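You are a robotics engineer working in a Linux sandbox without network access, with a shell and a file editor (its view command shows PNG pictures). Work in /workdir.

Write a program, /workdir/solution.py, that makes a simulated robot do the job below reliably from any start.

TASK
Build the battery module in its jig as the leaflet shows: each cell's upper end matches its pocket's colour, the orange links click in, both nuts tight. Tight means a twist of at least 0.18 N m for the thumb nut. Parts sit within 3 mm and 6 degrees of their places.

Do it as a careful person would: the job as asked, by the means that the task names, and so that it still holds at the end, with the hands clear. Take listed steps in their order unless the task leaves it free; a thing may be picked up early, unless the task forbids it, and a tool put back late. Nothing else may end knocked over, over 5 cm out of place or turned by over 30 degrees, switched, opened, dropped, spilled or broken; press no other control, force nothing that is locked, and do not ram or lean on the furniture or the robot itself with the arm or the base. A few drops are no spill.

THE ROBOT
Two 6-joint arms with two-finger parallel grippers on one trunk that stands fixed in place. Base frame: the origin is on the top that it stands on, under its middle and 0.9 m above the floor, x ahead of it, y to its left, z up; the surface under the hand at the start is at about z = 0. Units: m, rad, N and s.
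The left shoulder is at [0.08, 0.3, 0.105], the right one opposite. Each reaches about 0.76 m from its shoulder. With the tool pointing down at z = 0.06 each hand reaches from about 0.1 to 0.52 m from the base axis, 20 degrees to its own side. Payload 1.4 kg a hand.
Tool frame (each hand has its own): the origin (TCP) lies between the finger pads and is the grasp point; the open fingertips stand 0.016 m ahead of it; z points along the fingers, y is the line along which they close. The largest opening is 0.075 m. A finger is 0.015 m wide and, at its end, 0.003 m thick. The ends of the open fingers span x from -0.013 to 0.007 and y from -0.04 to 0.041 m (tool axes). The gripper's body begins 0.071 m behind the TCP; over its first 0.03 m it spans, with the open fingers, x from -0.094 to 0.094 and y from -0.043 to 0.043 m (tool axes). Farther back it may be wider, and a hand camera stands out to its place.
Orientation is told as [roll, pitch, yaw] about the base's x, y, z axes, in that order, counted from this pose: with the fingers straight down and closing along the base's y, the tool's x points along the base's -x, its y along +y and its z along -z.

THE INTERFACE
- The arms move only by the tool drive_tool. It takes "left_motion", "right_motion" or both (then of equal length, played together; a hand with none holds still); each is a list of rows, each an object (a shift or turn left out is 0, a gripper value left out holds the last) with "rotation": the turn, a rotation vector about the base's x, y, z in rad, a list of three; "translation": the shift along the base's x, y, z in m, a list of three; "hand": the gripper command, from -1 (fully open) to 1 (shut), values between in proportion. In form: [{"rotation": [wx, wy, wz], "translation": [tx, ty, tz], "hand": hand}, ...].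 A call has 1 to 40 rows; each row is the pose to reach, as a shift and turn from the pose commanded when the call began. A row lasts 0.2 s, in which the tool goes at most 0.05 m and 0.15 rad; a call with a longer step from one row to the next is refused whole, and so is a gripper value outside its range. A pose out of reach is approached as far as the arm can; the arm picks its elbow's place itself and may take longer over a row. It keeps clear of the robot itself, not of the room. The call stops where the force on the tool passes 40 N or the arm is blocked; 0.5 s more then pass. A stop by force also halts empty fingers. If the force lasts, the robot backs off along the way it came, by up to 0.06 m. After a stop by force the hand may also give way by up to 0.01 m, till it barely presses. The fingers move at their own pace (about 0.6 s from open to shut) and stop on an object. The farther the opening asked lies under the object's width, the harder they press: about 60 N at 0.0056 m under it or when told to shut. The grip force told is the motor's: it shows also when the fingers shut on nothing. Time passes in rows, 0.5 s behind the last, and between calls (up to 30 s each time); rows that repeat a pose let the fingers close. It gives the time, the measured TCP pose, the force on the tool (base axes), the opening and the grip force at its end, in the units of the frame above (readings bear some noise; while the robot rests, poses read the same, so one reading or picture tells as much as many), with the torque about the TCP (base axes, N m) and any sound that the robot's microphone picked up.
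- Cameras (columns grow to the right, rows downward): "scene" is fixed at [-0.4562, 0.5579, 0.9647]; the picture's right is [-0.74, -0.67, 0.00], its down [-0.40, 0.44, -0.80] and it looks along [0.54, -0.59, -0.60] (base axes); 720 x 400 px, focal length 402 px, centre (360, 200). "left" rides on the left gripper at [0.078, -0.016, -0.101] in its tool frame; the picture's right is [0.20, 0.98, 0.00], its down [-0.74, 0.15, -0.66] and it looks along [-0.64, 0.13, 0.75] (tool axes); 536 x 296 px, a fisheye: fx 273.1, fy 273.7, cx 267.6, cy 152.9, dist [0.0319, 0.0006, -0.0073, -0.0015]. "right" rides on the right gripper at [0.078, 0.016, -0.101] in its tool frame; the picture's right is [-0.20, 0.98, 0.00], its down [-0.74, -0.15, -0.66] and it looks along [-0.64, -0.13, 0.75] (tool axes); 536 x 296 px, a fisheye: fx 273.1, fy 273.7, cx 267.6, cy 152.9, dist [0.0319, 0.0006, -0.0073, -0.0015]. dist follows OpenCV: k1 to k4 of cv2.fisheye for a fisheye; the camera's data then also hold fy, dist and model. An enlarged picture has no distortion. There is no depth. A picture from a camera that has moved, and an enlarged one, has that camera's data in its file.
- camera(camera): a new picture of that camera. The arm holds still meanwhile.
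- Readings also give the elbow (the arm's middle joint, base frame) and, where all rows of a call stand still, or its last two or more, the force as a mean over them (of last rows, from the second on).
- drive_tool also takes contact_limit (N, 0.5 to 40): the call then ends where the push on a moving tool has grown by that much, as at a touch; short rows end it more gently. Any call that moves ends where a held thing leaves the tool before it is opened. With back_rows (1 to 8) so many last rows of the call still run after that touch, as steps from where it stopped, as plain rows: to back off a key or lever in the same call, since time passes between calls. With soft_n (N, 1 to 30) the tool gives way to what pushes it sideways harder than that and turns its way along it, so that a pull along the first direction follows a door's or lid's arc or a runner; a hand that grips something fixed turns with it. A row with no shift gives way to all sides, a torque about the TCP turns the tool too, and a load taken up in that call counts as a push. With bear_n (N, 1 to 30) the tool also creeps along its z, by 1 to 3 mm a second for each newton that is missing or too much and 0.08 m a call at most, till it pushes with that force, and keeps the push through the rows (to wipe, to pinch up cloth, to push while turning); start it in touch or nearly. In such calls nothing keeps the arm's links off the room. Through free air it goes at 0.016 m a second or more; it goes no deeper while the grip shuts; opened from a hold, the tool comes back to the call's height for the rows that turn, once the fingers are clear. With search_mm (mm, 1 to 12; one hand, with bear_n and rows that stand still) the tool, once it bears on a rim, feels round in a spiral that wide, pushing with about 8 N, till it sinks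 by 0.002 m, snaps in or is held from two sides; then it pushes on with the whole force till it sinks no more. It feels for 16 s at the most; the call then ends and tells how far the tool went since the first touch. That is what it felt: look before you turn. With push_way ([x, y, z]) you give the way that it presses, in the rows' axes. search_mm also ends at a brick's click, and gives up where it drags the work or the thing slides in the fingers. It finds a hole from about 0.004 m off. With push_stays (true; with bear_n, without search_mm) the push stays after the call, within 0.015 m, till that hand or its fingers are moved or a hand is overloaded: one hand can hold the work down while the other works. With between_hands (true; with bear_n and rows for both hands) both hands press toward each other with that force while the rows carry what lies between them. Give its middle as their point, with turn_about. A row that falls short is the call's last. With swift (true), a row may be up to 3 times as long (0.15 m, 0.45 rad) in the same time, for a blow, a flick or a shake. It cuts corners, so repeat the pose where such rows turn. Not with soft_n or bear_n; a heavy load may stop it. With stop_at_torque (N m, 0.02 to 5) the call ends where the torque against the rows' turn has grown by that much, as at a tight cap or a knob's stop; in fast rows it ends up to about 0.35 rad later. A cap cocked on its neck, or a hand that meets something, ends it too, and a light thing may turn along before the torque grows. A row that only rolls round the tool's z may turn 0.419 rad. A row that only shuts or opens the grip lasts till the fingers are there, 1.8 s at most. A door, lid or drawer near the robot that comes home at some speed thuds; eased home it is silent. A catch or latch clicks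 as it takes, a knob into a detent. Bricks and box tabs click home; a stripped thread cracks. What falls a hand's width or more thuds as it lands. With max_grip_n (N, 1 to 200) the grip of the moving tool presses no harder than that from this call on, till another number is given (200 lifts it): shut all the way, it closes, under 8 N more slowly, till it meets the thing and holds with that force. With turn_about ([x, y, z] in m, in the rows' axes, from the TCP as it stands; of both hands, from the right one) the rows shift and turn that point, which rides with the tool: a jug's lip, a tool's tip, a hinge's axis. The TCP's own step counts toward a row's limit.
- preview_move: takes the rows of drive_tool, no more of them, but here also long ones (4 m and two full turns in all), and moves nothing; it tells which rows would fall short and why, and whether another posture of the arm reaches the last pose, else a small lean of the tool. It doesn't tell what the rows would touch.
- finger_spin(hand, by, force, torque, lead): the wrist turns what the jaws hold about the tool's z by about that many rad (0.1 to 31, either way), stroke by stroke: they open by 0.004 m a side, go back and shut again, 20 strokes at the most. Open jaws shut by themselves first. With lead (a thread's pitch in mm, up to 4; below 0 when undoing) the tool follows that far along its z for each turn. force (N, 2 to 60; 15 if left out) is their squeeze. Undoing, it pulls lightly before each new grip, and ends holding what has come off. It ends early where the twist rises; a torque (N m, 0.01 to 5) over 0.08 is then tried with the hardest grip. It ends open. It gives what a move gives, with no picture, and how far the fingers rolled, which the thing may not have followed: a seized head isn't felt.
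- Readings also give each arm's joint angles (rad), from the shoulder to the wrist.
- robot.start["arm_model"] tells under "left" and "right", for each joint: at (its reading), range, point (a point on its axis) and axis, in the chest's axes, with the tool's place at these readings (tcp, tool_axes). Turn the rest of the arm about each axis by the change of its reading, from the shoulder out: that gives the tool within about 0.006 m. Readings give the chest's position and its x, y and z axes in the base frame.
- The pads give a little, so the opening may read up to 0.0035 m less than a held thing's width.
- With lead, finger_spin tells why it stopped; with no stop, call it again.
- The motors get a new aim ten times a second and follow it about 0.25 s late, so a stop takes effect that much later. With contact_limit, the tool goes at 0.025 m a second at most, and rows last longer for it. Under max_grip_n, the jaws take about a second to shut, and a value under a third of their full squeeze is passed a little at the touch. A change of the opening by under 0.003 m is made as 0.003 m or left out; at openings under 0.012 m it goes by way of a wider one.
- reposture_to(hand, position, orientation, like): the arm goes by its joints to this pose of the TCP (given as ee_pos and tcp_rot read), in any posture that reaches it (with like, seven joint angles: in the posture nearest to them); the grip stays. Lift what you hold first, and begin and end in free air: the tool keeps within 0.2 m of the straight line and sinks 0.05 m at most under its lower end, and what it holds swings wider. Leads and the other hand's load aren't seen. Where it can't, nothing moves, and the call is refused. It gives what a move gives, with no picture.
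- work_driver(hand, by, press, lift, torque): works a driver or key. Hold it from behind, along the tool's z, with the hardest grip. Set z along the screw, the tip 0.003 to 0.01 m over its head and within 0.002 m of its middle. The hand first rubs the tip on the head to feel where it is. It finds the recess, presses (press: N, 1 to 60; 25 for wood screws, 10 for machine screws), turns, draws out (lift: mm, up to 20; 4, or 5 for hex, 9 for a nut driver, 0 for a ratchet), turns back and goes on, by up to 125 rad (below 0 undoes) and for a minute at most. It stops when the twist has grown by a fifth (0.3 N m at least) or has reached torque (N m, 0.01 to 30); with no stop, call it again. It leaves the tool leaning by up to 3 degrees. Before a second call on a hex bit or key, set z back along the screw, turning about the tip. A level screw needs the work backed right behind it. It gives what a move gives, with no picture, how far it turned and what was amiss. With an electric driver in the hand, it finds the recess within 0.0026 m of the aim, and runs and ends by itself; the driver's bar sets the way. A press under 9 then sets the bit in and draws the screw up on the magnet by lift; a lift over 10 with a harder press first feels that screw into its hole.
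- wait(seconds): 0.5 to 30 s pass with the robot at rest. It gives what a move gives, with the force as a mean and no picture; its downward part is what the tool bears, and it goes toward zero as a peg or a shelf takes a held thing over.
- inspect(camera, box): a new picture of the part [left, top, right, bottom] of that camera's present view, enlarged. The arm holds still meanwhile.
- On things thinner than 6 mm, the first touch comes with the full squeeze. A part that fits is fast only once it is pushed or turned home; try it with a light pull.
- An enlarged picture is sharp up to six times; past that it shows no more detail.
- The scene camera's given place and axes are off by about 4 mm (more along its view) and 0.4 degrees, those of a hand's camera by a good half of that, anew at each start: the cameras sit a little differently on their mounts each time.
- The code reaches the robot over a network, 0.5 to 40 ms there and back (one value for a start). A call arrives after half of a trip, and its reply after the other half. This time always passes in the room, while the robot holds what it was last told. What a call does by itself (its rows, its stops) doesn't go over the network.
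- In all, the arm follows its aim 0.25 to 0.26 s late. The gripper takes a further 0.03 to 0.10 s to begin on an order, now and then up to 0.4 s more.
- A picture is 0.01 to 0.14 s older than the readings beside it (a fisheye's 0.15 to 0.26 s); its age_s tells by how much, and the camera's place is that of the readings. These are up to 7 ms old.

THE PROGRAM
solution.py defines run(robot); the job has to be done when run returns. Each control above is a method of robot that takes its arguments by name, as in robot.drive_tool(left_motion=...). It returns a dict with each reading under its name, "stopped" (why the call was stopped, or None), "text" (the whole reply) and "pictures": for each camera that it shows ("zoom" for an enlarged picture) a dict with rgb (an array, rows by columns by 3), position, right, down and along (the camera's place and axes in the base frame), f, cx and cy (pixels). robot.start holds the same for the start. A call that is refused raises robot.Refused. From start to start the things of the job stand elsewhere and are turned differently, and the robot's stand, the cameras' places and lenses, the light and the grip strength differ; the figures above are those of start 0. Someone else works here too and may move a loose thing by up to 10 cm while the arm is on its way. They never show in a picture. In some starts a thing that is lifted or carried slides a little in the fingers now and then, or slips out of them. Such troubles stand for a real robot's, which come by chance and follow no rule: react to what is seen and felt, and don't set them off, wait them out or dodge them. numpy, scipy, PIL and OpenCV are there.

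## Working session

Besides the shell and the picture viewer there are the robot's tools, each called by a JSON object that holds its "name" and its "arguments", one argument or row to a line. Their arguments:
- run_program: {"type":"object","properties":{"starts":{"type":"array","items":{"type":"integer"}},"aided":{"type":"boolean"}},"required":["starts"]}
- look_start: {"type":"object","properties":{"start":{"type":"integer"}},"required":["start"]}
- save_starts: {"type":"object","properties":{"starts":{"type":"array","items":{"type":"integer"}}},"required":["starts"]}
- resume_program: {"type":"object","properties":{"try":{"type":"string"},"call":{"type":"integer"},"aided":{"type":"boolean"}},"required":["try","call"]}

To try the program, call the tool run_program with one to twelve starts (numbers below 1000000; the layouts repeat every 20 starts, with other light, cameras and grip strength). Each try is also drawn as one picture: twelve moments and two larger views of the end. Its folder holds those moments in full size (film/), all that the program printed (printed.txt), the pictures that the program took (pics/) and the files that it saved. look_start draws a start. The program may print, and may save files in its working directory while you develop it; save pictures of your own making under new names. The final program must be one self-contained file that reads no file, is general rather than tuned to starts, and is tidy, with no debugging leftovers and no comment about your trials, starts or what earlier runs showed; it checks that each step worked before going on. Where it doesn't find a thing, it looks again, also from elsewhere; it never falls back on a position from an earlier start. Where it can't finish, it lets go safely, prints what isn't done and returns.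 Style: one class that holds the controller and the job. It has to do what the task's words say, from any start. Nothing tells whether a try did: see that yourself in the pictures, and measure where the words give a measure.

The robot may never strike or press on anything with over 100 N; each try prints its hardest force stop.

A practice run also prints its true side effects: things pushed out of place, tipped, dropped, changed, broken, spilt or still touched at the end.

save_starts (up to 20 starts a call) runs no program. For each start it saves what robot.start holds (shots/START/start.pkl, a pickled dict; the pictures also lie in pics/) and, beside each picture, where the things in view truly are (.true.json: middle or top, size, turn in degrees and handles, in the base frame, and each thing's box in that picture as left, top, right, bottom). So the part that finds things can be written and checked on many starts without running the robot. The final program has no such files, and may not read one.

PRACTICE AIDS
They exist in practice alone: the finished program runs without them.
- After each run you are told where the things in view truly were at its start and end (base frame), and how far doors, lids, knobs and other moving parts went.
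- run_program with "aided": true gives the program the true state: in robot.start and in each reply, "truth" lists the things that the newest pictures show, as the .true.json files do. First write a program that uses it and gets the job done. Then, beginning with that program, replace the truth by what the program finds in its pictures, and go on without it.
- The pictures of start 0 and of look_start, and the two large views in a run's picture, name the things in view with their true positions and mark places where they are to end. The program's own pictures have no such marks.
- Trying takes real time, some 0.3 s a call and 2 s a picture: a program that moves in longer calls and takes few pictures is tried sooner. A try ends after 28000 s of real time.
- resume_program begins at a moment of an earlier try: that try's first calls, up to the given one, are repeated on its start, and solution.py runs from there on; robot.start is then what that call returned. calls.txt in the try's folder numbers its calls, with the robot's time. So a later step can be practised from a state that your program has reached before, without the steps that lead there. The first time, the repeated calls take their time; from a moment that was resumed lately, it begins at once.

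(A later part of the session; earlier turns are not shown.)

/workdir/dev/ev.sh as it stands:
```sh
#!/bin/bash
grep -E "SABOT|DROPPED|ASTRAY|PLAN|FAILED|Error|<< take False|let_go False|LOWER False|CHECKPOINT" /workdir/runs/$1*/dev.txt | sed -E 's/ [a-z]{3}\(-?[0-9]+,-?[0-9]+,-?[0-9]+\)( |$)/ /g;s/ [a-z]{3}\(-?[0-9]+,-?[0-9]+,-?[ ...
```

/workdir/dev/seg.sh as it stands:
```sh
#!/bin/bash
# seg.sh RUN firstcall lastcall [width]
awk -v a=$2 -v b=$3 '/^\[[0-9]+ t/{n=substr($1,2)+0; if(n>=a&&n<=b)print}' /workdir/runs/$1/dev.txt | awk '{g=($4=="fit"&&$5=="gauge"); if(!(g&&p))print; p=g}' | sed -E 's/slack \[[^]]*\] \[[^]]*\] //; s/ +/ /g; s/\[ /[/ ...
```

{"name": "run_program", "arguments": {
  "starts": [125,126,127,128,129,130,131,132,133,135]
}}

```text
start 125: the program ran to its end; ended at 1557 s after 1025 calls; force stops 0; side effects: none; picture: runs/036_start125/film.png
truly, at the start (base frame, m): module cell middle [0.284, 0.401, 0.045], turned -90.0 degrees; module cell middle [0.284, 0.329, 0.045], turned -90.0 degrees; module cell middle [0.284, 0.365, 0.045], turned -90.0 degrees; module cell middle [0.284, 0.293, 0.045], turned -90.0 degrees; module cell middle [0.284, 0.257, 0.045], turned -90.0 degrees; module cell middle [0.328, 0.401, 0.045], turned -90.0 degrees; module cell middle [0.328, 0.329, 0.045], turned -90.0 degrees; module cell middle [0.328, 0.365, 0.045], turned -90.0 degrees; module cell middle [0.328, 0.293, 0.045], turned -90.0 degrees; module cell middle [0.328, 0.257, 0.045], turned -90.0 degrees; upper cell holder middle [0.356, 0.127, 0.018], turned -90.0 degrees; protection board middle [0.386, 0.329, 0.023], turned -90.0 degrees; module lid middle [0.382, -0.214, 0.026], turned -90.0 degrees; cell link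 middle [0.286, -0.132, 0.019], turned -90.0 degrees; cell link middle [0.286, -0.17, 0.019], turned -90.0 degrees; cell link middle [0.286, -0.208, 0.019], turned -90.0 degrees
truly, at the end (base frame, m): module cell middle [0.273, 0.155, 0.05], turned -92.0 degrees; module cell middle [0.273, 0.071, 0.05], turned -121.0 degrees; module cell middle [0.273, 0.099, 0.05], turned -47.0 degrees; module cell middle [0.239, 0.155, 0.05], turned -91.0 degrees; module cell middle [0.239, 0.071, 0.05], turned -84.0 degrees; module cell middle [0.273, 0.183, 0.05], turned -91.0 degrees; module cell middle [0.24, 0.184, 0.05], turned -90.0 degrees; module cell middle [0.273, 0.127, 0.05], turned -92.0 degrees; module cell middle [0.24, 0.127, 0.05], turned -87.0 degrees; module cell middle [0.24, 0.1, 0.05], turned -67.0 degrees; upper cell holder middle [0.256, 0.128, 0.08], turned -90.0 degrees; protection board middle [0.256, 0.128, 0.097], turned -91.0 degrees; module lid middle [0.256, 0.128, 0.099], turned -91.0 degrees; thumb nut middle [0.256, 0.045, 0.119], turned 166.0 degrees; thumb nut middle [0.256, 0.209, 0.119], turned -77.0 degrees; wheel hub bearing middle [0.32, -0.47, 0.041], slid to 0.0 (shut 0.0, open 0.007)
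truly, parts that move: wheel hub bearing slides from 0 (shut) to 7 (open) mm: 0 at the start, 0 to 0 on the way, 0 at the end
The module is built and both nuts are tight.
cpu 50 pics 216

start 126: the program ran to its end; ended at 1536 s after 1033 calls; force stops 0; side effects: none; picture: runs/036_start126/film.png
truly, at the start (base frame, m): module cell middle [0.284, 0.401, 0.045], turned -90.0 degrees; module cell middle [0.284, 0.329, 0.045], turned -90.0 degrees; module cell middle [0.284, 0.365, 0.045], turned -90.0 degrees; module cell middle [0.284, 0.293, 0.045], turned -90.0 degrees; module cell middle [0.284, 0.257, 0.045], turned -90.0 degrees; module cell middle [0.328, 0.401, 0.045], turned -90.0 degrees; module cell middle [0.328, 0.329, 0.045], turned -90.0 degrees; module cell middle [0.328, 0.365, 0.045], turned -90.0 degrees; module cell middle [0.328, 0.293, 0.045], turned -90.0 degrees; module cell middle [0.328, 0.257, 0.045], turned -90.0 degrees; upper cell holder middle [0.356, 0.127, 0.018], turned -90.0 degrees; protection board middle [0.386, 0.329, 0.023], turned -90.0 degrees; module lid middle [0.382, -0.214, 0.026], turned -90.0 degrees; cell link middle [0.286, -0.132, 0.019], turned -90.0 degrees; cell link middle [0.286, -0.17, 0.019], turned -90.0 degrees; cell link middle [0.286, -0.208, 0.019], turned -90.0 degrees
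truly, at the end (base frame, m): module cell middle [0.273, 0.155, 0.05], turned -91.0 degrees; module cell middle [0.272, 0.071, 0.05], turned -121.0 degrees; module cell middle [0.272, 0.099, 0.05], turned -46.0 degrees; module cell middle [0.24, 0.155, 0.05], turned -91.0 degrees; module cell middle [0.24, 0.072, 0.05], turned -30.0 degrees; module cell middle [0.273, 0.183, 0.05], turned -90.0 degrees; module cell middle [0.24, 0.183, 0.05], turned -92.0 degrees; module cell middle [0.273, 0.127, 0.05], turned -91.0 degrees; module cell middle [0.24, 0.127, 0.05], turned -91.0 degrees; module cell middle [0.239, 0.099, 0.05], turned 0.0 degrees; upper cell holder middle [0.256, 0.128, 0.08], turned -90.0 degrees; protection board middle [0.256, 0.127, 0.097], turned -90.0 degrees; module lid middle [0.256, 0.127, 0.099], turned -90.0 degrees; thumb nut middle [0.256, 0.045, 0.119], turned 179.0 degrees; thumb nut middle [0.256, 0.209, 0.119], turned -179.0 degrees; wheel hub bearing middle [0.32, -0.47, 0.041], slid to 0.0 (shut 0.0, open 0.007)
truly, parts that move: wheel hub bearing slides from 0 (shut) to 7 (open) mm: 0 at the start, 0 to 0 on the way, 0 at the end
The module is built and both nuts are tight.
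cpu 37 pics 219

start 127: the program ran to its end; ended at 1464 s after 983 calls; force stops 0; side effects: none; picture: runs/036_start127/film.png
truly, at the start (base frame, m): module cell middle [0.284, 0.401, 0.045], turned -90.0 degrees; module cell middle [0.284, 0.329, 0.045], turned -90.0 degrees; module cell middle [0.284, 0.365, 0.045], turned -90.0 degrees; module cell middle [0.284, 0.293, 0.045], turned -90.0 degrees; module cell middle [0.284, 0.257, 0.045], turned -90.0 degrees; module cell middle [0.328, 0.401, 0.045], turned -90.0 degrees; module cell middle [0.328, 0.329, 0.045], turned -90.0 degrees; module cell middle [0.328, 0.365, 0.045], turned -90.0 degrees; module cell middle [0.328, 0.293, 0.045], turned -90.0 degrees; module cell middle [0.328, 0.257, 0.045], turned -90.0 degrees; upper cell holder middle [0.356, 0.127, 0.018], turned -90.0 degrees; protection board middle [0.386, 0.329, 0.023], turned -90.0 degrees; module lid middle [0.382, -0.214, 0.026], turned -90.0 degrees; cell link middle [0.286, -0.132, 0.019], turned -90.0 degrees; cell link middle [0.286, -0.17, 0.019], turned -90.0 degrees; cell link middle [0.286, -0.208, 0.019], turned -90.0 degrees
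truly, at the end (base frame, m): module cell middle [0.273, 0.155, 0.05], turned -90.0 degrees; module cell middle [0.272, 0.072, 0.05], turned -120.0 degrees; module cell middle [0.272, 0.099, 0.05], turned -45.0 degrees; module cell middle [0.239, 0.155, 0.05], turned -90.0 degrees; module cell middle [0.239, 0.072, 0.05], turned -117.0 degrees; module cell middle [0.273, 0.183, 0.05], turned -90.0 degrees; module cell middle [0.24, 0.183, 0.05], turned -91.0 degrees; module cell middle [0.273, 0.127, 0.05], turned -91.0 degrees; module cell middle [0.239, 0.128, 0.05], turned -90.0 degrees; module cell middle [0.239, 0.099, 0.05], turned -1.0 degrees; upper cell holder middle [0.256, 0.128, 0.08], turned -90.0 degrees; protection board middle [0.256, 0.128, 0.097], turned -90.0 degrees; module lid middle [0.256, 0.127, 0.099], turned -91.0 degrees; thumb nut middle [0.256, 0.045, 0.119], turned -175.0 degrees; thumb nut middle [0.256, 0.209, 0.119], turned -172.0 degrees; wheel hub bearing middle [0.32, -0.47, 0.041], slid to 0.0 (shut 0.0, open 0.007)
truly, parts that move: wheel hub bearing slides from 0 (shut) to 7 (open) mm: 0 at the start, 0 to 0 on the way, 0 at the end
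The module is built and both nuts are tight.
cpu 36 pics 213

start 128: the program ran to its end; ended at 1518 s after 1018 calls; force stops 0; side effects: none; picture: runs/036_start128/film.png
truly, at the start (base frame, m): module cell middle [0.284, 0.401, 0.045], turned -90.0 degrees; module cell middle [0.284, 0.329, 0.045], turned -90.0 degrees; module cell middle [0.284, 0.365, 0.045], turned -90.0 degrees; module cell middle [0.284, 0.293, 0.045], turned -90.0 degrees; module cell middle [0.284, 0.257, 0.045], turned -90.0 degrees; module cell middle [0.328, 0.401, 0.045], turned -90.0 degrees; module cell middle [0.328, 0.329, 0.045], turned -90.0 degrees; module cell middle [0.328, 0.365, 0.045], turned -90.0 degrees; module cell middle [0.328, 0.293, 0.045], turned -90.0 degrees; module cell middle [0.328, 0.257, 0.045], turned -90.0 degrees; upper cell holder middle [0.356, 0.127, 0.018], turned -90.0 degrees; protection board middle [0.386, 0.329, 0.023], turned -90.0 degrees; module lid middle [0.382, -0.214, 0.026], turned -90.0 degrees; cell link middle [0.286, -0.132, 0.019], turned -90.0 degrees; cell link middle [0.286, -0.17, 0.019], turned -90.0 degrees; cell link middle [0.286, -0.208, 0.019], turned -90.0 degrees
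truly, at the end (base frame, m): module cell middle [0.272, 0.155, 0.05], turned -89.0 degrees; module cell middle [0.273, 0.071, 0.05], turned -119.0 degrees; module cell middle [0.273, 0.099, 0.05], turned -45.0 degrees; module cell middle [0.24, 0.155, 0.05], turned -89.0 degrees; module cell middle [0.239, 0.071, 0.05], turned -90.0 degrees; module cell middle [0.273, 0.183, 0.05], turned -90.0 degrees; module cell middle [0.24, 0.183, 0.05], turned -90.0 degrees; module cell middle [0.272, 0.127, 0.05], turned -89.0 degrees; module cell middle [0.24, 0.127, 0.05], turned -90.0 degrees; module cell middle [0.239, 0.099, 0.05], turned -15.0 degrees; upper cell holder middle [0.257, 0.127, 0.08], turned -90.0 degrees; protection board middle [0.257, 0.127, 0.097], turned -90.0 degrees; module lid middle [0.257, 0.128, 0.099], turned -90.0 degrees; thumb nut middle [0.256, 0.045, 0.119], turned -84.0 degrees; thumb nut middle [0.256, 0.209, 0.119], turned -71.0 degrees; wheel hub bearing middle [0.32, -0.47, 0.041], slid to 0.0 (shut 0.0, open 0.007)
truly, parts that move: wheel hub bearing slides from 0 (shut) to 7 (open) mm: 0 at the start, 0 to 0 on the way, 0 at the end
The module is built and both nuts are tight.
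cpu 36 pics 211

start 129: the program ran to its end; ended at 1486 s after 1003 calls; force stops 0; side effects: none; picture: runs/036_start129/film.png
truly, at the start (base frame, m): module cell middle [0.284, 0.401, 0.045], turned -90.0 degrees; module cell middle [0.284, 0.329, 0.045], turned -90.0 degrees; module cell middle [0.284, 0.365, 0.045], turned -90.0 degrees; module cell middle [0.284, 0.293, 0.045], turned -90.0 degrees; module cell middle [0.284, 0.257, 0.045], turned -90.0 degrees; module cell middle [0.328, 0.401, 0.045], turned -90.0 degrees; module cell middle [0.328, 0.329, 0.045], turned -90.0 degrees; module cell middle [0.328, 0.365, 0.045], turned -90.0 degrees; module cell middle [0.328, 0.293, 0.045], turned -90.0 degrees; module cell middle [0.328, 0.257, 0.045], turned -90.0 degrees; upper cell holder middle [0.356, 0.127, 0.018], turned -90.0 degrees; protection board middle [0.386, 0.329, 0.023], turned -90.0 degrees; module lid middle [0.382, -0.214, 0.026], turned -90.0 degrees; cell link middle [0.286, -0.132, 0.019], turned -90.0 degrees; cell link middle [0.286, -0.17, 0.019], turned -90.0 degrees; cell link middle [0.286, -0.208, 0.019], turned -90.0 degrees
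truly, at the end (base frame, m): module cell middle [0.273, 0.155, 0.05], turned -91.0 degrees; module cell middle [0.272, 0.071, 0.05], turned -120.0 degrees; module cell middle [0.273, 0.099, 0.05], turned -45.0 degrees; module cell middle [0.24, 0.155, 0.05], turned -91.0 degrees; module cell middle [0.24, 0.071, 0.05], turned -91.0 degrees; module cell middle [0.273, 0.183, 0.05], turned -90.0 degrees; module cell middle [0.24, 0.183, 0.05], turned -90.0 degrees; module cell middle [0.273, 0.127, 0.05], turned -91.0 degrees; module cell middle [0.24, 0.127, 0.05], turned -91.0 degrees; module cell middle [0.239, 0.099, 0.05], turned -76.0 degrees; upper cell holder middle [0.257, 0.127, 0.08], turned -90.0 degrees; protection board middle [0.255, 0.126, 0.097], turned -90.0 degrees; module lid middle [0.257, 0.126, 0.099], turned -90.0 degrees; thumb nut middle [0.256, 0.045, 0.119], turned -90.0 degrees; thumb nut middle [0.256, 0.209, 0.119], turned -73.0 degrees; wheel hub bearing middle [0.32, -0.47, 0.041], slid to 0.0 (shut 0.0, open 0.007)
truly, parts that move: wheel hub bearing slides from 0 (shut) to 7 (open) mm: 0 at the start, 0 to 0 on the way, 0 at the end
The module is built and both nuts are tight.
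cpu 37 pics 222

start 130: the program ran to its end; ended at 1480 s after 979 calls; force stops 0; side effects: none; picture: runs/036_start130/film.png
truly, at the start (base frame, m): module cell middle [0.284, 0.401, 0.045], turned -90.0 degrees; module cell middle [0.284, 0.329, 0.045], turned -90.0 degrees; module cell middle [0.284, 0.365, 0.045], turned -90.0 degrees; module cell middle [0.284, 0.293, 0.045], turned -90.0 degrees; module cell middle [0.284, 0.257, 0.045], turned -90.0 degrees; module cell middle [0.328, 0.401, 0.045], turned -90.0 degrees; module cell middle [0.328, 0.329, 0.045], turned -90.0 degrees; module cell middle [0.328, 0.365, 0.045], turned -90.0 degrees; module cell middle [0.328, 0.293, 0.045], turned -90.0 degrees; module cell middle [0.328, 0.257, 0.045], turned -90.0 degrees; upper cell holder middle [0.356, 0.127, 0.018], turned -90.0 degrees; protection board middle [0.386, 0.329, 0.023], turned -90.0 degrees; module lid middle [0.382, -0.214, 0.026], turned -90.0 degrees; cell link middle [0.286, -0.132, 0.019], turned -90.0 degrees; cell link middle [0.286, -0.17, 0.019], turned -90.0 degrees; cell link middle [0.286, -0.208, 0.019], turned -90.0 degrees
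truly, at the end (base frame, m): module cell middle [0.273, 0.156, 0.05], turned -90.0 degrees; module cell middle [0.273, 0.071, 0.05], turned -120.0 degrees; module cell middle [0.272, 0.099, 0.05], turned -45.0 degrees; module cell middle [0.24, 0.156, 0.05], turned -90.0 degrees; module cell middle [0.239, 0.071, 0.05], turned -26.0 degrees; module cell middle [0.273, 0.183, 0.05], turned -90.0 degrees; module cell middle [0.239, 0.184, 0.05], turned -89.0 degrees; module cell middle [0.273, 0.127, 0.05], turned -91.0 degrees; module cell middle [0.239, 0.127, 0.05], turned -90.0 degrees; module cell middle [0.24, 0.099, 0.05], turned -78.0 degrees; upper cell holder middle [0.256, 0.128, 0.08], turned -90.0 degrees; protection board middle [0.256, 0.127, 0.097], turned -90.0 degrees; module lid middle [0.257, 0.127, 0.099], turned -90.0 degrees; thumb nut middle [0.256, 0.045, 0.119], turned -70.0 degrees; thumb nut middle [0.256, 0.209, 0.119], turned -64.0 degrees; wheel hub bearing middle [0.32, -0.47, 0.041], slid to 0.0 (shut 0.0, open 0.007)
truly, parts that move: wheel hub bearing slides from 0 (shut) to 7 (open) mm: 0 at the start, 0 to 0 on the way, 0 at the end
The module is built and both nuts are tight.
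cpu 37 pics 212

start 131: the program ran to its end; ended at 1512 s after 995 calls; force stops 0; side effects: none; picture: runs/036_start131/film.png
truly, at the start (base frame, m): module cell middle [0.284, 0.401, 0.045], turned -90.0 degrees; module cell middle [0.284, 0.329, 0.045], turned -90.0 degrees; module cell middle [0.284, 0.365, 0.045], turned -90.0 degrees; module cell middle [0.284, 0.293, 0.045], turned -90.0 degrees; module cell middle [0.284, 0.257, 0.045], turned -90.0 degrees; module cell middle [0.328, 0.401, 0.045], turned -90.0 degrees; module cell middle [0.328, 0.329, 0.045], turned -90.0 degrees; module cell middle [0.328, 0.365, 0.045], turned -90.0 degrees; module cell middle [0.328, 0.293, 0.045], turned -90.0 degrees; module cell middle [0.328, 0.257, 0.045], turned -90.0 degrees; upper cell holder middle [0.356, 0.127, 0.018], turned -90.0 degrees; protection board middle [0.386, 0.329, 0.023], turned -90.0 degrees; module lid middle [0.382, -0.214, 0.026], turned -90.0 degrees; cell link middle [0.286, -0.132, 0.019], turned -90.0 degrees; cell link middle [0.286, -0.17, 0.019], turned -90.0 degrees; cell link middle [0.286, -0.208, 0.019], turned -90.0 degrees
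truly, at the end (base frame, m): module cell middle [0.273, 0.155, 0.05], turned -92.0 degrees; module cell middle [0.273, 0.071, 0.05], turned -120.0 degrees; module cell middle [0.272, 0.099, 0.05], turned -44.0 degrees; module cell middle [0.24, 0.155, 0.05], turned -89.0 degrees; module cell middle [0.239, 0.071, 0.05], turned -89.0 degrees; module cell middle [0.273, 0.183, 0.05], turned -89.0 degrees; module cell middle [0.239, 0.183, 0.05], turned -92.0 degrees; module cell middle [0.272, 0.127, 0.05], turned -89.0 degrees; module cell middle [0.239, 0.127, 0.05], turned -90.0 degrees; module cell middle [0.239, 0.099, 0.05], turned 0.0 degrees; upper cell holder middle [0.256, 0.128, 0.08], turned -90.0 degrees; protection board middle [0.255, 0.127, 0.097], turned -90.0 degrees; module lid middle [0.256, 0.127, 0.099], turned -91.0 degrees; thumb nut middle [0.256, 0.045, 0.119], turned -166.0 degrees; thumb nut middle [0.256, 0.209, 0.119], turned -161.0 degrees; wheel hub bearing middle [0.32, -0.47, 0.041], slid to 0.0 (shut 0.0, open 0.007)
truly, parts that move: wheel hub bearing slides from 0 (shut) to 7 (open) mm: 0 at the start, 0 to 0 on the way, 0 at the end
The module is built and both nuts are tight.
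cpu 39 pics 218

start 132: the program ran to its end; ended at 1541 s after 1031 calls; force stops 0; side effects: none; picture: runs/036_start132/film.png
truly, at the start (base frame, m): module cell middle [0.284, 0.401, 0.045], turned -90.0 degrees; module cell middle [0.284, 0.329, 0.045], turned -90.0 degrees; module cell middle [0.284, 0.365, 0.045], turned -90.0 degrees; module cell middle [0.284, 0.293, 0.045], turned -90.0 degrees; module cell middle [0.284, 0.257, 0.045], turned -90.0 degrees; module cell middle [0.328, 0.401, 0.045], turned -90.0 degrees; module cell middle [0.328, 0.329, 0.045], turned -90.0 degrees; module cell middle [0.328, 0.365, 0.045], turned -90.0 degrees; module cell middle [0.328, 0.293, 0.045], turned -90.0 degrees; module cell middle [0.328, 0.257, 0.045], turned -90.0 degrees; upper cell holder middle [0.356, 0.127, 0.018], turned -90.0 degrees; protection board middle [0.386, 0.329, 0.023], turned -90.0 degrees; module lid middle [0.382, -0.214, 0.026], turned -90.0 degrees; cell link middle [0.286, -0.132, 0.019], turned -90.0 degrees; cell link middle [0.286, -0.17, 0.019], turned -90.0 degrees; cell link middle [0.286, -0.208, 0.019], turned -90.0 degrees
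truly, at the end (base frame, m): module cell middle [0.273, 0.156, 0.05], turned -90.0 degrees; module cell middle [0.272, 0.071, 0.05], turned -121.0 degrees; module cell middle [0.272, 0.099, 0.05], turned -46.0 degrees; module cell middle [0.24, 0.155, 0.05], turned -89.0 degrees; module cell middle [0.239, 0.072, 0.05], turned -30.0 degrees; module cell middle [0.273, 0.183, 0.05], turned -89.0 degrees; module cell middle [0.24, 0.183, 0.05], turned -90.0 degrees; module cell middle [0.273, 0.127, 0.05], turned -90.0 degrees; module cell middle [0.24, 0.127, 0.05], turned -90.0 degrees; module cell middle [0.24, 0.1, 0.05], turned -2.0 degrees; upper cell holder middle [0.256, 0.128, 0.08], turned -90.0 degrees; protection board middle [0.256, 0.128, 0.097], turned -90.0 degrees; module lid middle [0.256, 0.128, 0.099], turned -90.0 degrees; thumb nut middle [0.256, 0.045, 0.119], turned -176.0 degrees; thumb nut middle [0.256, 0.209, 0.119], turned -177.0 degrees; wheel hub bearing middle [0.32, -0.47, 0.041], slid to 0.0 (shut 0.0, open 0.007)
truly, parts that move: wheel hub bearing slides from 0 (shut) to 7 (open) mm: 0 at the start, 0 to 0 on the way, 0 at the end
The module is built and both nuts are tight.
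cpu 49 pics 220

start 133: the program ran to its end; ended at 1518 s after 1000 calls; force stops 0; side effects: none; picture: runs/036_start133/film.png
truly, at the start (base frame, m): module cell middle [0.284, 0.401, 0.045], turned -90.0 degrees; module cell middle [0.284, 0.329, 0.045], turned -90.0 degrees; module cell middle [0.284, 0.365, 0.045], turned -90.0 degrees; module cell middle [0.284, 0.293, 0.045], turned -90.0 degrees; module cell middle [0.284, 0.257, 0.045], turned -90.0 degrees; module cell middle [0.328, 0.401, 0.045], turned -90.0 degrees; module cell middle [0.328, 0.329, 0.045], turned -90.0 degrees; module cell middle [0.328, 0.365, 0.045], turned -90.0 degrees; module cell middle [0.328, 0.293, 0.045], turned -90.0 degrees; module cell middle [0.328, 0.257, 0.045], turned -90.0 degrees; upper cell holder middle [0.356, 0.127, 0.018], turned -90.0 degrees; protection board middle [0.386, 0.329, 0.023], turned -90.0 degrees; module lid middle [0.382, -0.214, 0.026], turned -90.0 degrees; cell link middle [0.286, -0.132, 0.019], turned -90.0 degrees; cell link middle [0.286, -0.17, 0.019], turned -90.0 degrees; cell link middle [0.286, -0.208, 0.019], turned -90.0 degrees
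truly, at the end (base frame, m): module cell middle [0.273, 0.155, 0.05], turned -74.0 degrees; module cell middle [0.273, 0.072, 0.05], turned -121.0 degrees; module cell middle [0.272, 0.1, 0.05], turned -46.0 degrees; module cell middle [0.24, 0.155, 0.05], turned -91.0 degrees; module cell middle [0.239, 0.071, 0.05], turned -31.0 degrees; module cell middle [0.273, 0.183, 0.05], turned -88.0 degrees; module cell middle [0.24, 0.184, 0.05], turned -92.0 degrees; module cell middle [0.273, 0.127, 0.05], turned -91.0 degrees; module cell middle [0.24, 0.128, 0.05], turned -92.0 degrees; module cell middle [0.24, 0.1, 0.05], turned -1.0 degrees; upper cell holder middle [0.256, 0.128, 0.08], turned -90.0 degrees; protection board middle [0.256, 0.128, 0.097], turned -90.0 degrees; module lid middle [0.256, 0.128, 0.099], turned -91.0 degrees; thumb nut middle [0.256, 0.045, 0.119], turned -78.0 degrees; thumb nut middle [0.256, 0.209, 0.119], turned -87.0 degrees; wheel hub bearing middle [0.32, -0.47, 0.041], slid to 0.0 (shut 0.0, open 0.007)
truly, parts that move: wheel hub bearing slides from 0 (shut) to 7 (open) mm: 0 at the start, 0 to 0 on the way, 0 at the end
The module is built and both nuts are tight.
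cpu 47 pics 215

start 135: the program ran to its end; ended at 1545 s after 1034 calls; force stops 0; side effects: none; picture: runs/036_start135/film.png
truly, at the start (base frame, m): module cell middle [0.284, 0.401, 0.045], turned -90.0 degrees; module cell middle [0.284, 0.329, 0.045], turned -90.0 degrees; module cell middle [0.284, 0.365, 0.045], turned -90.0 degrees; module cell middle [0.284, 0.293, 0.045], turned -90.0 degrees; module cell middle [0.284, 0.257, 0.045], turned -90.0 degrees; module cell middle [0.328, 0.401, 0.045], turned -90.0 degrees; module cell middle [0.328, 0.329, 0.045], turned -90.0 degrees; module cell middle [0.328, 0.365, 0.045], turned -90.0 degrees; module cell middle [0.328, 0.293, 0.045], turned -90.0 degrees; module cell middle [0.328, 0.257, 0.045], turned -90.0 degrees; upper cell holder middle [0.356, 0.127, 0.018], turned -90.0 degrees; protection board middle [0.386, 0.329, 0.023], turned -90.0 degrees; module lid middle [0.382, -0.214, 0.026], turned -90.0 degrees; cell link middle [0.286, -0.132, 0.019], turned -90.0 degrees; cell link middle [0.286, -0.17, 0.019], turned -90.0 degrees; cell link middle [0.286, -0.208, 0.019], turned -90.0 degrees
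truly, at the end (base frame, m): module cell middle [0.273, 0.155, 0.05], turned -87.0 degrees; module cell middle [0.273, 0.071, 0.05], turned -120.0 degrees; module cell middle [0.272, 0.099, 0.05], turned -42.0 degrees; module cell middle [0.24, 0.155, 0.05], turned -90.0 degrees; module cell middle [0.239, 0.071, 0.05], turned -85.0 degrees; module cell middle [0.273, 0.183, 0.05], turned -89.0 degrees; module cell middle [0.239, 0.183, 0.05], turned -92.0 degrees; module cell middle [0.273, 0.127, 0.05], turned -89.0 degrees; module cell middle [0.24, 0.127, 0.05], turned -86.0 degrees; module cell middle [0.24, 0.099, 0.05], turned -15.0 degrees; upper cell holder middle [0.256, 0.128, 0.08], turned -90.0 degrees; protection board middle [0.256, 0.127, 0.097], turned -90.0 degrees; module lid middle [0.256, 0.126, 0.099], turned -90.0 degrees; thumb nut middle [0.256, 0.045, 0.119], turned -176.0 degrees; thumb nut middle [0.256, 0.209, 0.119], turned -168.0 degrees; wheel hub bearing middle [0.32, -0.47, 0.041], slid to 0.0 (shut 0.0, open 0.007)
truly, parts that move: wheel hub bearing slides from 0 (shut) to 7 (open) mm: 0 at the start, 0 to 0 on the way, 0 at the end
The module is built and both nuts are tight.
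cpu 39 pics 213
```

```bash
cd /workdir; cat > dev/rep.py <<'EOF'
import sys,glob,re,collections,numpy as np
S=collections.defaultdict(list)
for d in sorted(sum((glob.glob(f'/workdir/runs/{a}*') for a in sys.argv[1:]),[])):
    L=open(d+'/dev.txt').read().split('\n');kind=None;st=[];tz=[];ev=collections.Counter();F=0
    for l in L:
        m=re.search(r'>> (\w+) ?(.*)',l)
        if m:
            st.append(m[1])
            if m[1]=='take':kind=' '.join(m[2].split()[1:])
            if m[1]=='tighten':tz.append([])
        m=re.search(r'<< (\w+) ?(\w*)',l)
        if m:
            while st and st.pop()!=m[1]:pass
            if m[2]=='False':ev[m[1]+' False']+=1
        m=re.search(r'fit (\w+) (\d+) ([\d.]+)',l)
        if m and st:S[(m[1],st[-1],kind if m[1]!='refine_base' or st[-1]!='study_module' else '')].append((float(m[3]),d[-3:],l.split(']')[0]))
        m=re.search(r"'tz', ([-\d.]+)",l)
        if m:tz[-1].append(float(m[1]))
        m=re.search(r'F \[([^]]*)\]',l)
        if m:F=max(F,np.linalg.norm([float(x) for x in m[1].split(',')]))
        for w in('snap','thud','crack','DROPPED','LOWER False','PLAN','stopped','out of reach'):ev[w]+=w in l
    print(d.split('/')[-1],{k:v for k,v in ev.items() if v},'Fmax',round(F),'tz',[max(t) for t in tz],'base',round(np.median(tz[0][:30]),2) if tz else '')
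for k,v in sorted(S.items(),key=lambda kv:str(kv[0])):
    if k[0]!='find_base':
        v.sort();print(k,len(v),'med',v[len(v)//2][0],'low',[(a,b,c.split()[-1]) for a,b,c in v[:3]])
EOF
python3 dev/rep.py 035 036 | cut -c1-200
```

```text
035_start124 {'snap': 5, 'LOWER False': 1, 'PLAN': 1, 'press_link False': 1, 'insert_link False': 1} Fmax 35 tz [0.39, 0.37, 0.34] base 0.02
036_start125 {'snap': 5, 'take False': 1} Fmax 30 tz [0.42, 0.39, 0.36] base 0.03
036_start126 {'snap': 5, 'LOWER False': 3} Fmax 24 tz [0.33, 0.37, 0.42] base 0.02
036_start127 {'snap': 5} Fmax 28 tz [0.35, 0.37, 0.4] base 0.02
036_start128 {'snap': 5} Fmax 28 tz [0.31, 0.37, 0.35] base 0.01
036_start129 {'snap': 5} Fmax 25 tz [0.42, 0.35, 0.39] base 0.02
036_start130 {'snap': 5} Fmax 24 tz [0.34, 0.35, 0.38] base 0.03
036_start131 {'snap': 5} Fmax 24 tz [0.39, 0.39, 0.42] base 0.02
036_start132 {'snap': 5, 'take False': 1} Fmax 28 tz [0.36, 0.38, 0.4] base 0.02
036_start133 {'snap': 5, 'take False': 1} Fmax 23 tz [0.34, 0.35, 0.42] base 0.02
036_start135 {'snap': 5, 'DROPPED': 1} Fmax 23 tz [0.41, 0.34, 0.39] base 0.02
('gauge', 'insert_cell', 'blue cell') 57 med 0.94 low [(0.46, '135', 'p78'), (0.74, '124', 'p72'), (0.84, '124', 'p54')]
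('gauge', 'insert_cell', 'red cell') 57 med 0.91 low [(0.39, '133', 'p30'), (0.83, '124', 'p48'), (0.84, '124', 'p36')]
('gauge', 'insert_link', 'link') 57 med 0.93 low [(0.84, '125', 'p142'), (0.85, '124', 'p149'), (0.85, '128', 'p98')]
('gauge', 'set_down', 'lid') 22 med 0.93 low [(0.88, '124', 'p163'), (0.88, '130', 'p152'), (0.89, '126', 'p152')]
('gauge', 'set_down', 'link') 112 med 0.98 low [(0.93, '130', 'p114'), (0.95, '124', 'p115'), (0.95, '130', 'p94')]
('gauge', 'set_down', 'thumb nut') 43 med 0.98 low [(0.33, '133', 'p170'), (0.83, '124', 'p203'), (0.86, '130', 'p191')]
('gauge', 'thread', 'lid') 53 med 0.87 low [(0.71, '128', 'p161'), (0.72, '133', 'p165'), (0.76, '129', 'p162')]
('gauge', 'thread', 'protection board') 44 med 0.93 low [(0.7, '128', 'p147'), (0.7, '133', 'p151'), (0.72, '130', 'p147')]
('gauge', 'thread', 'thumb nut') 106 med 0.98 low [(0.87, '130', 'p196'), (0.89, '124', 'p208'), (0.89, '125', 'p200')]
('gauge', 'thread', 'upper holder') 44 med 0.93 low [(0.85, '124', 'p88'), (0.85, '126', 'p85'), (0.86, '125', 'p86')]
('refine_base', 'insert_cell', 'blue cell') 112 med 0.93 low [(0.59, '135', 'p80'), (0.6, '133', 'p80'), (0.61, '128', 'p79')]
('refine_base', 'insert_cell', 'red cell') 112 med 0.98 low [(0.78, '127', 'p37'), (0.79, '133', 'p38'), (0.81, '126', 'p37')]
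('refine_base', 'insert_link', 'link') 57 med 1.0 low [(0.93, '135', 'p139'), (0.94, '126', 'p98'), (0.94, '126', 'p108')]
('refine_base', 'study_module', '') 33 med 0.99 low [(0.86, '125', 'p82'), (0.88, '124', 'p81'), (0.89, '127', 'p82')]
('refine_base', 'thread', 'thumb nut') 53 med 1.0 low [(0.96, '124', 'p209'), (0.99, '124', 'p208'), (0.99, '131', 'p202')]
('track', 'let_go', 'blue cell') 55 med 1.0 low [(0.94, '124', 'p56'), (0.96, '129', 'p56'), (0.96, '131', 'p62')]
('track', 'let_go', 'lid') 11 med 0.89 low [(0.82, '124', 'p175'), (0.86, '130', 'p163'), (0.87, '127', 'p164')]
('track', 'let_go', 'link') 56 med 0.82 low [(0.61, '124', 'p109'), (0.64, '124', 'p130'), (0.66, '132', 'p142')]
('track', 'let_go', 'protection board') 11 med 0.78 low [(0.77, '124', 'p159'), (0.77, '128', 'p148'), (0.77, '130', 'p148')]
('track', 'let_go', 'red cell') 55 med 0.98 low [(0.9, '124', 'p32'), (0.9, '129', 'p38'), (0.9, '131', 'p38')]
('track', 'let_go', 'thumb nut') 22 med 0.97 low [(0.91, '133', 'p179'), (0.91, '135', 'p201'), (0.93, '124', 'p188')]
('track', 'let_go', 'upper holder') 11 med 0.96 low [(0.94, '124', 'p89'), (0.96, '125', 'p90'), (0.96, '129', 'p89')]
('track', 'take', 'blue cell') 110 med 1.0 low [(0.73, '124', 'p53'), (0.9, '124', 'p65'), (0.9, '124', 'p77')]
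('track', 'take', 'lid') 45 med 0.96 low [(0.76, '124', 'p162'), (0.78, '132', 'p154'), (0.79, '125', 'p155')]
('track', 'take', 'link') 228 med 0.95 low [(0.0, '125', 'p92'), (0.0, '132', 'p91'), (0.0, '133', 'p112')]
('track', 'take', 'protection board') 22 med 0.94 low [(0.88, '130', 'p143'), (0.89, '131', 'p149'), (0.9, '132', 'p146')]
('track', 'take', 'red cell') 110 med 1.0 low [(0.98, '124', 'p47'), (0.98, '124', 'p28'), (0.98, '125', 'p28')]
('track', 'take', 'thumb nut') 88 med 1.0 low [(0.91, '129', 'p190'), (0.94, '124', 'p182'), (0.94, '124', 'p206')]
('track', 'take', 'upper holder') 22 med 1.0 low [(1.0, '124', 'p83'), (1.0, '124', 'p84'), (1.0, '125', 'p84')]
('track', 'tighten', 'thumb nut') 256 med 0.97 low [(0.82, '125', 'p215'), (0.84, '125', 'p216'), (0.85, '124', 'p222')]
```

```bash
cd /workdir; dev/ev.sh 036_start135 150 | grep -v CHECK; dev/ev.sh 036_start126 150 | grep -v CHECK; n=$(grep DROPPED runs/036_start135/dev.txt | sed -E 's/^\[([0-9]+).*/\1/'); dev/seg.sh 036_start135 $((n-6)) $((n+8)) 140; n=$(grep "LOWER False" runs/036_start126/dev.txt | head -1| sed -E 's/^\[([0-9]+).*/\1/'); dev/seg.sh 036_start126 $((n-5)) $((n+36)) 110 | grep -v " l 2 "
```

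```text
[887 t1249 p192] DROPPED {'thumb nut'} [240. -60.  70.]
[688 t881 p160] LOWER False ('lid', np.float64(8.1))
[698 t898 p162] LOWER False ('lid', np.float64(9.8))
[706 t912 p164] LOWER False ('lid', np.float64(9.5))
881 p191 r 2 [221.9 -179.5 27.9] [0.3 0.2 87.9] F [0.3, 0.0, 1.1] w 24.4 29.0 {'max_grip_n': 30} 
882 p191 r 6 [222.4 -179.2 58.5] [0.2 0.2 87.9] F [-0.1, -0.1, -0.9] w 24.4 28.5 
882 p191 << take True
882 p191 >> set_down right 
883 p191 r 3 [222.3 -179.8 64.3] [0.3 0.2 87.9] F [-0.1, -0.3, -0.6] w 24.4 29.2 
884 p191 r 11 [241.1 -60.4 120.2] [0.3 0.3 30.1] F [-0.9, -2.0, -0.5] w 24.4 28.6 
885 p192 fit gauge 52 0.96 d [0.5 0.2 -0.6] [-0.4 0.8 0.]
885 p192 noticed 
887 p192 r 3 [239.7 -59.8 69.8] [0.2 -0.5 29.8] F [-0.2, 0.2, -1.0] w 0.0 22.7 
887 p192 DROPPED {'thumb nut'} [240. -60. 70.]
887 p192 >> survey 
888 p192 r 4 [239.1 -61.6 115.3] [0.1 -0.3 30.] F [0.8, 0.2, -1.3] w 0.0 22.6 
889 p192 r 14 [249.6 -320.5 167.1] [-1.9 -1.5 44.9] F [2.3, 0.8, 2.3] w 0.0 22.2 
890 p192 l 17 [251.4 -41.2 168.3] [-5.3 -2.6 0.1] F [-1.8, 2.4, -1.2] w 75.1 0.0 
891 p193 noticed thu(242,-64,1)
891 p193 << survey 
891 p193 >> take left thumb nut
892 p193 l 9 [242.7 -65.4 120.3] [-0.7 -2.1 -45.] F [-0.4, -0.6, 1.9] w 75.1 0.0 
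893 p194 noticed thu(242,-65,1)
894 p194 l 7 [243.4 -66.6 51.8] [-0.1 -0.2 -44.2] F [-0.2, -0.1, 1.2] w 38.9 0.0 
895 p194 l 2 [241. -63.1 44.7] [0.2 0.6 -44.] F [-0.2, 1.2, -0.4] w 38.9 0.1 
683 p159 fit gauge 115 0.8 d [-0.2 0. 0.1] [0. 0.3 -0.]
684 p159 l 8 [260.3 123.6 137.8] [0.2 0.5 -90.5] F [-0.4, -1.1, 1.0] w 59.2 26.5 
685 p160 fit gauge 115 0.8 d [0.1 -0. -0.] [-0. -0.2 0.]
686 p160 l 6 [260. 123.5 118.3] [0.2 0.5 -90.9] F [-0.2, -0.7, -0.1] w 59.2 26.2 
687 p160 l 7 [259.1 123.6 115.] [0.4 0.1 -90.9] F [3.1, -3.7, 10.6] w 59.2 26.9 
688 p160 l 27 [259.2 124.1 114.5] [0.3 0.6 -90.6] F [0.1, -1.4, 3.5] w 59.2 26.5 
688 p160 LOWER False ('lid', np.float64(8.1))
689 p160 l 5 [259.4 124.3 147.1] [0.2 0.6 -90.9] F [-1.7, 0.7, -2.2] w 59.2 26.6 
691 p161 fit gauge 118 0.83 d [-0.2 0.2 0.2] [0.7 0.5 -0.1]
694 p161 l 8 [260.1 123.9 137.5] [0.8 -0.1 -90.6] F [1.3, -1.0, -0.6] w 59.2 26.2 
695 p162 fit gauge 118 0.83 d [0. -0. -0.] [-0. -0. 0.]
696 p162 l 6 [260.2 124.2 117.4] [0.8 -0.1 -90.7] F [-0.4, -1.5, 0.2] w 59.2 26.1 
697 p162 l 7 [259.4 124.1 115.4] [1.2 -0.8 -90.7] F [2.4, -4.0, 10.7] w 59.2 25.9 
698 p162 l 27 [259.7 123.7 115.6] [1. -0.5 -90.9] F [-0.3, 0.9, 2.2] w 59.2 26.5 
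698 p162 LOWER False ('lid', np.float64(9.8))
699 p162 l 5 [259.2 125.2 147.7] [0.7 -0.3 -90.7] F [-1.6, 1.0, -1.7] w 59.2 26.6 
701 p163 fit gauge 117 0.82 d [-0.1 0.1 0.2] [0.2 0.4 -0.1]
702 p163 l 8 [260.4 124.8 137.1] [1. -0.2 -90.7] F [0.8, -1.6, 1.0] w 59.2 26.0 
703 p164 fit gauge 115 0.8 d [0.1 -0. -0.] [-0. -0.1 0.]
704 p164 l 6 [260.5 123.8 119.4] [0.9 -0.3 -90.7] F [-0.1, 0.0, 0.4] w 59.2 26.3 
705 p164 l 8 [259.2 123.8 115.1] [1.5 -0.9 -90.8] F [1.9, -1.4, 8.8] w 59.2 26.5 
706 p164 l 27 [259.5 123.8 115.3] [1.1 -0.5 -91.1] F [0.2, 0.1, 2.0] w 59.2 26.2 
706 p164 LOWER False ('lid', np.float64(9.5))
707 p164 l 5 [260.4 123. 147.2] [0.9 -0.4 -91.] F [-1.5, 1.1, -1.4] w 59.2 25.9 
709 p165 fit gauge 118 0.83 d [0.1 0. 0.1] [0.2 -0.2 -0.]
711 p165 l 8 [260. 122.5 136.5] [0.8 -0.1 -90.7] F [-0.1, -0.5, -0.7] w 59.2 26.1 
712 p166 fit gauge 113 0.79 d [0. 0. -0.] [-0. -0.1 0.]
713 p166 l 6 [259.4 123.8 116.8] [0.7 0.1 -90.6] F [1.3, -1.1, -0.3] w 59.2 26.3 
714 p166 l 7 [259.5 124. 105.9] [1. -0.5 -90.6] F [0.1, -1.9, 3.4] w 59.2 26.4 
714 p166 LOWER True ('lid', np.float64(-0.0))
715 p167 fit gauge 115 0.8 d [0.1 -0.1 -0.] [-0.1 -0.3 0.1]
715 p167 >> let_go
717 p167 l 6 [259.9 124.1 135.1] [0.9 -0.5 -90.6] F [-0.5, 0.5, -0.5] w 74.1 0.0 
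718 p168 fit track 148 0.91 d [0.1 0.2 -0.3] [-0. 0.1 -0.1]
718 p168 << let_go True
718 p168 << thread True
718 p168 AUDIT fit_lid [0.26 0.13] 
718 p168 CHECKPOINT fit_lid
718 p168 >> shift thumb nut right
718 p168 >> take right thumb nut 
719 p168 l 3 [260.1 124.7 156.9] [1.1 -0.7 -90.6] F [-0.7, 0.7, -1.9] w 74.1 0.1 
720 p168 l 10 [249.8 320. 166.8] [1.1 -0.8 -45.1] F [2.9, -0.9, 1.3] w 74.1 0.0 
721 p168 r 10 [225.6 -140.7 167.5] [0.1 0.2 85.6] F [0.0, -1.1, -0.3] w 74.1 0.0 
722 p169 noticed thu(226,-140,0) thu(226,-188,0)
723 p169 r 10 [226.2 -140. 49.8] [0. -0.1 90.] F [2.4, 1.7, 1.4] w 39.4 0.1 
724 p170 fit track 68 1.0 d [-1. 2.6 -0.6] [-0. 0. -0.2]
```

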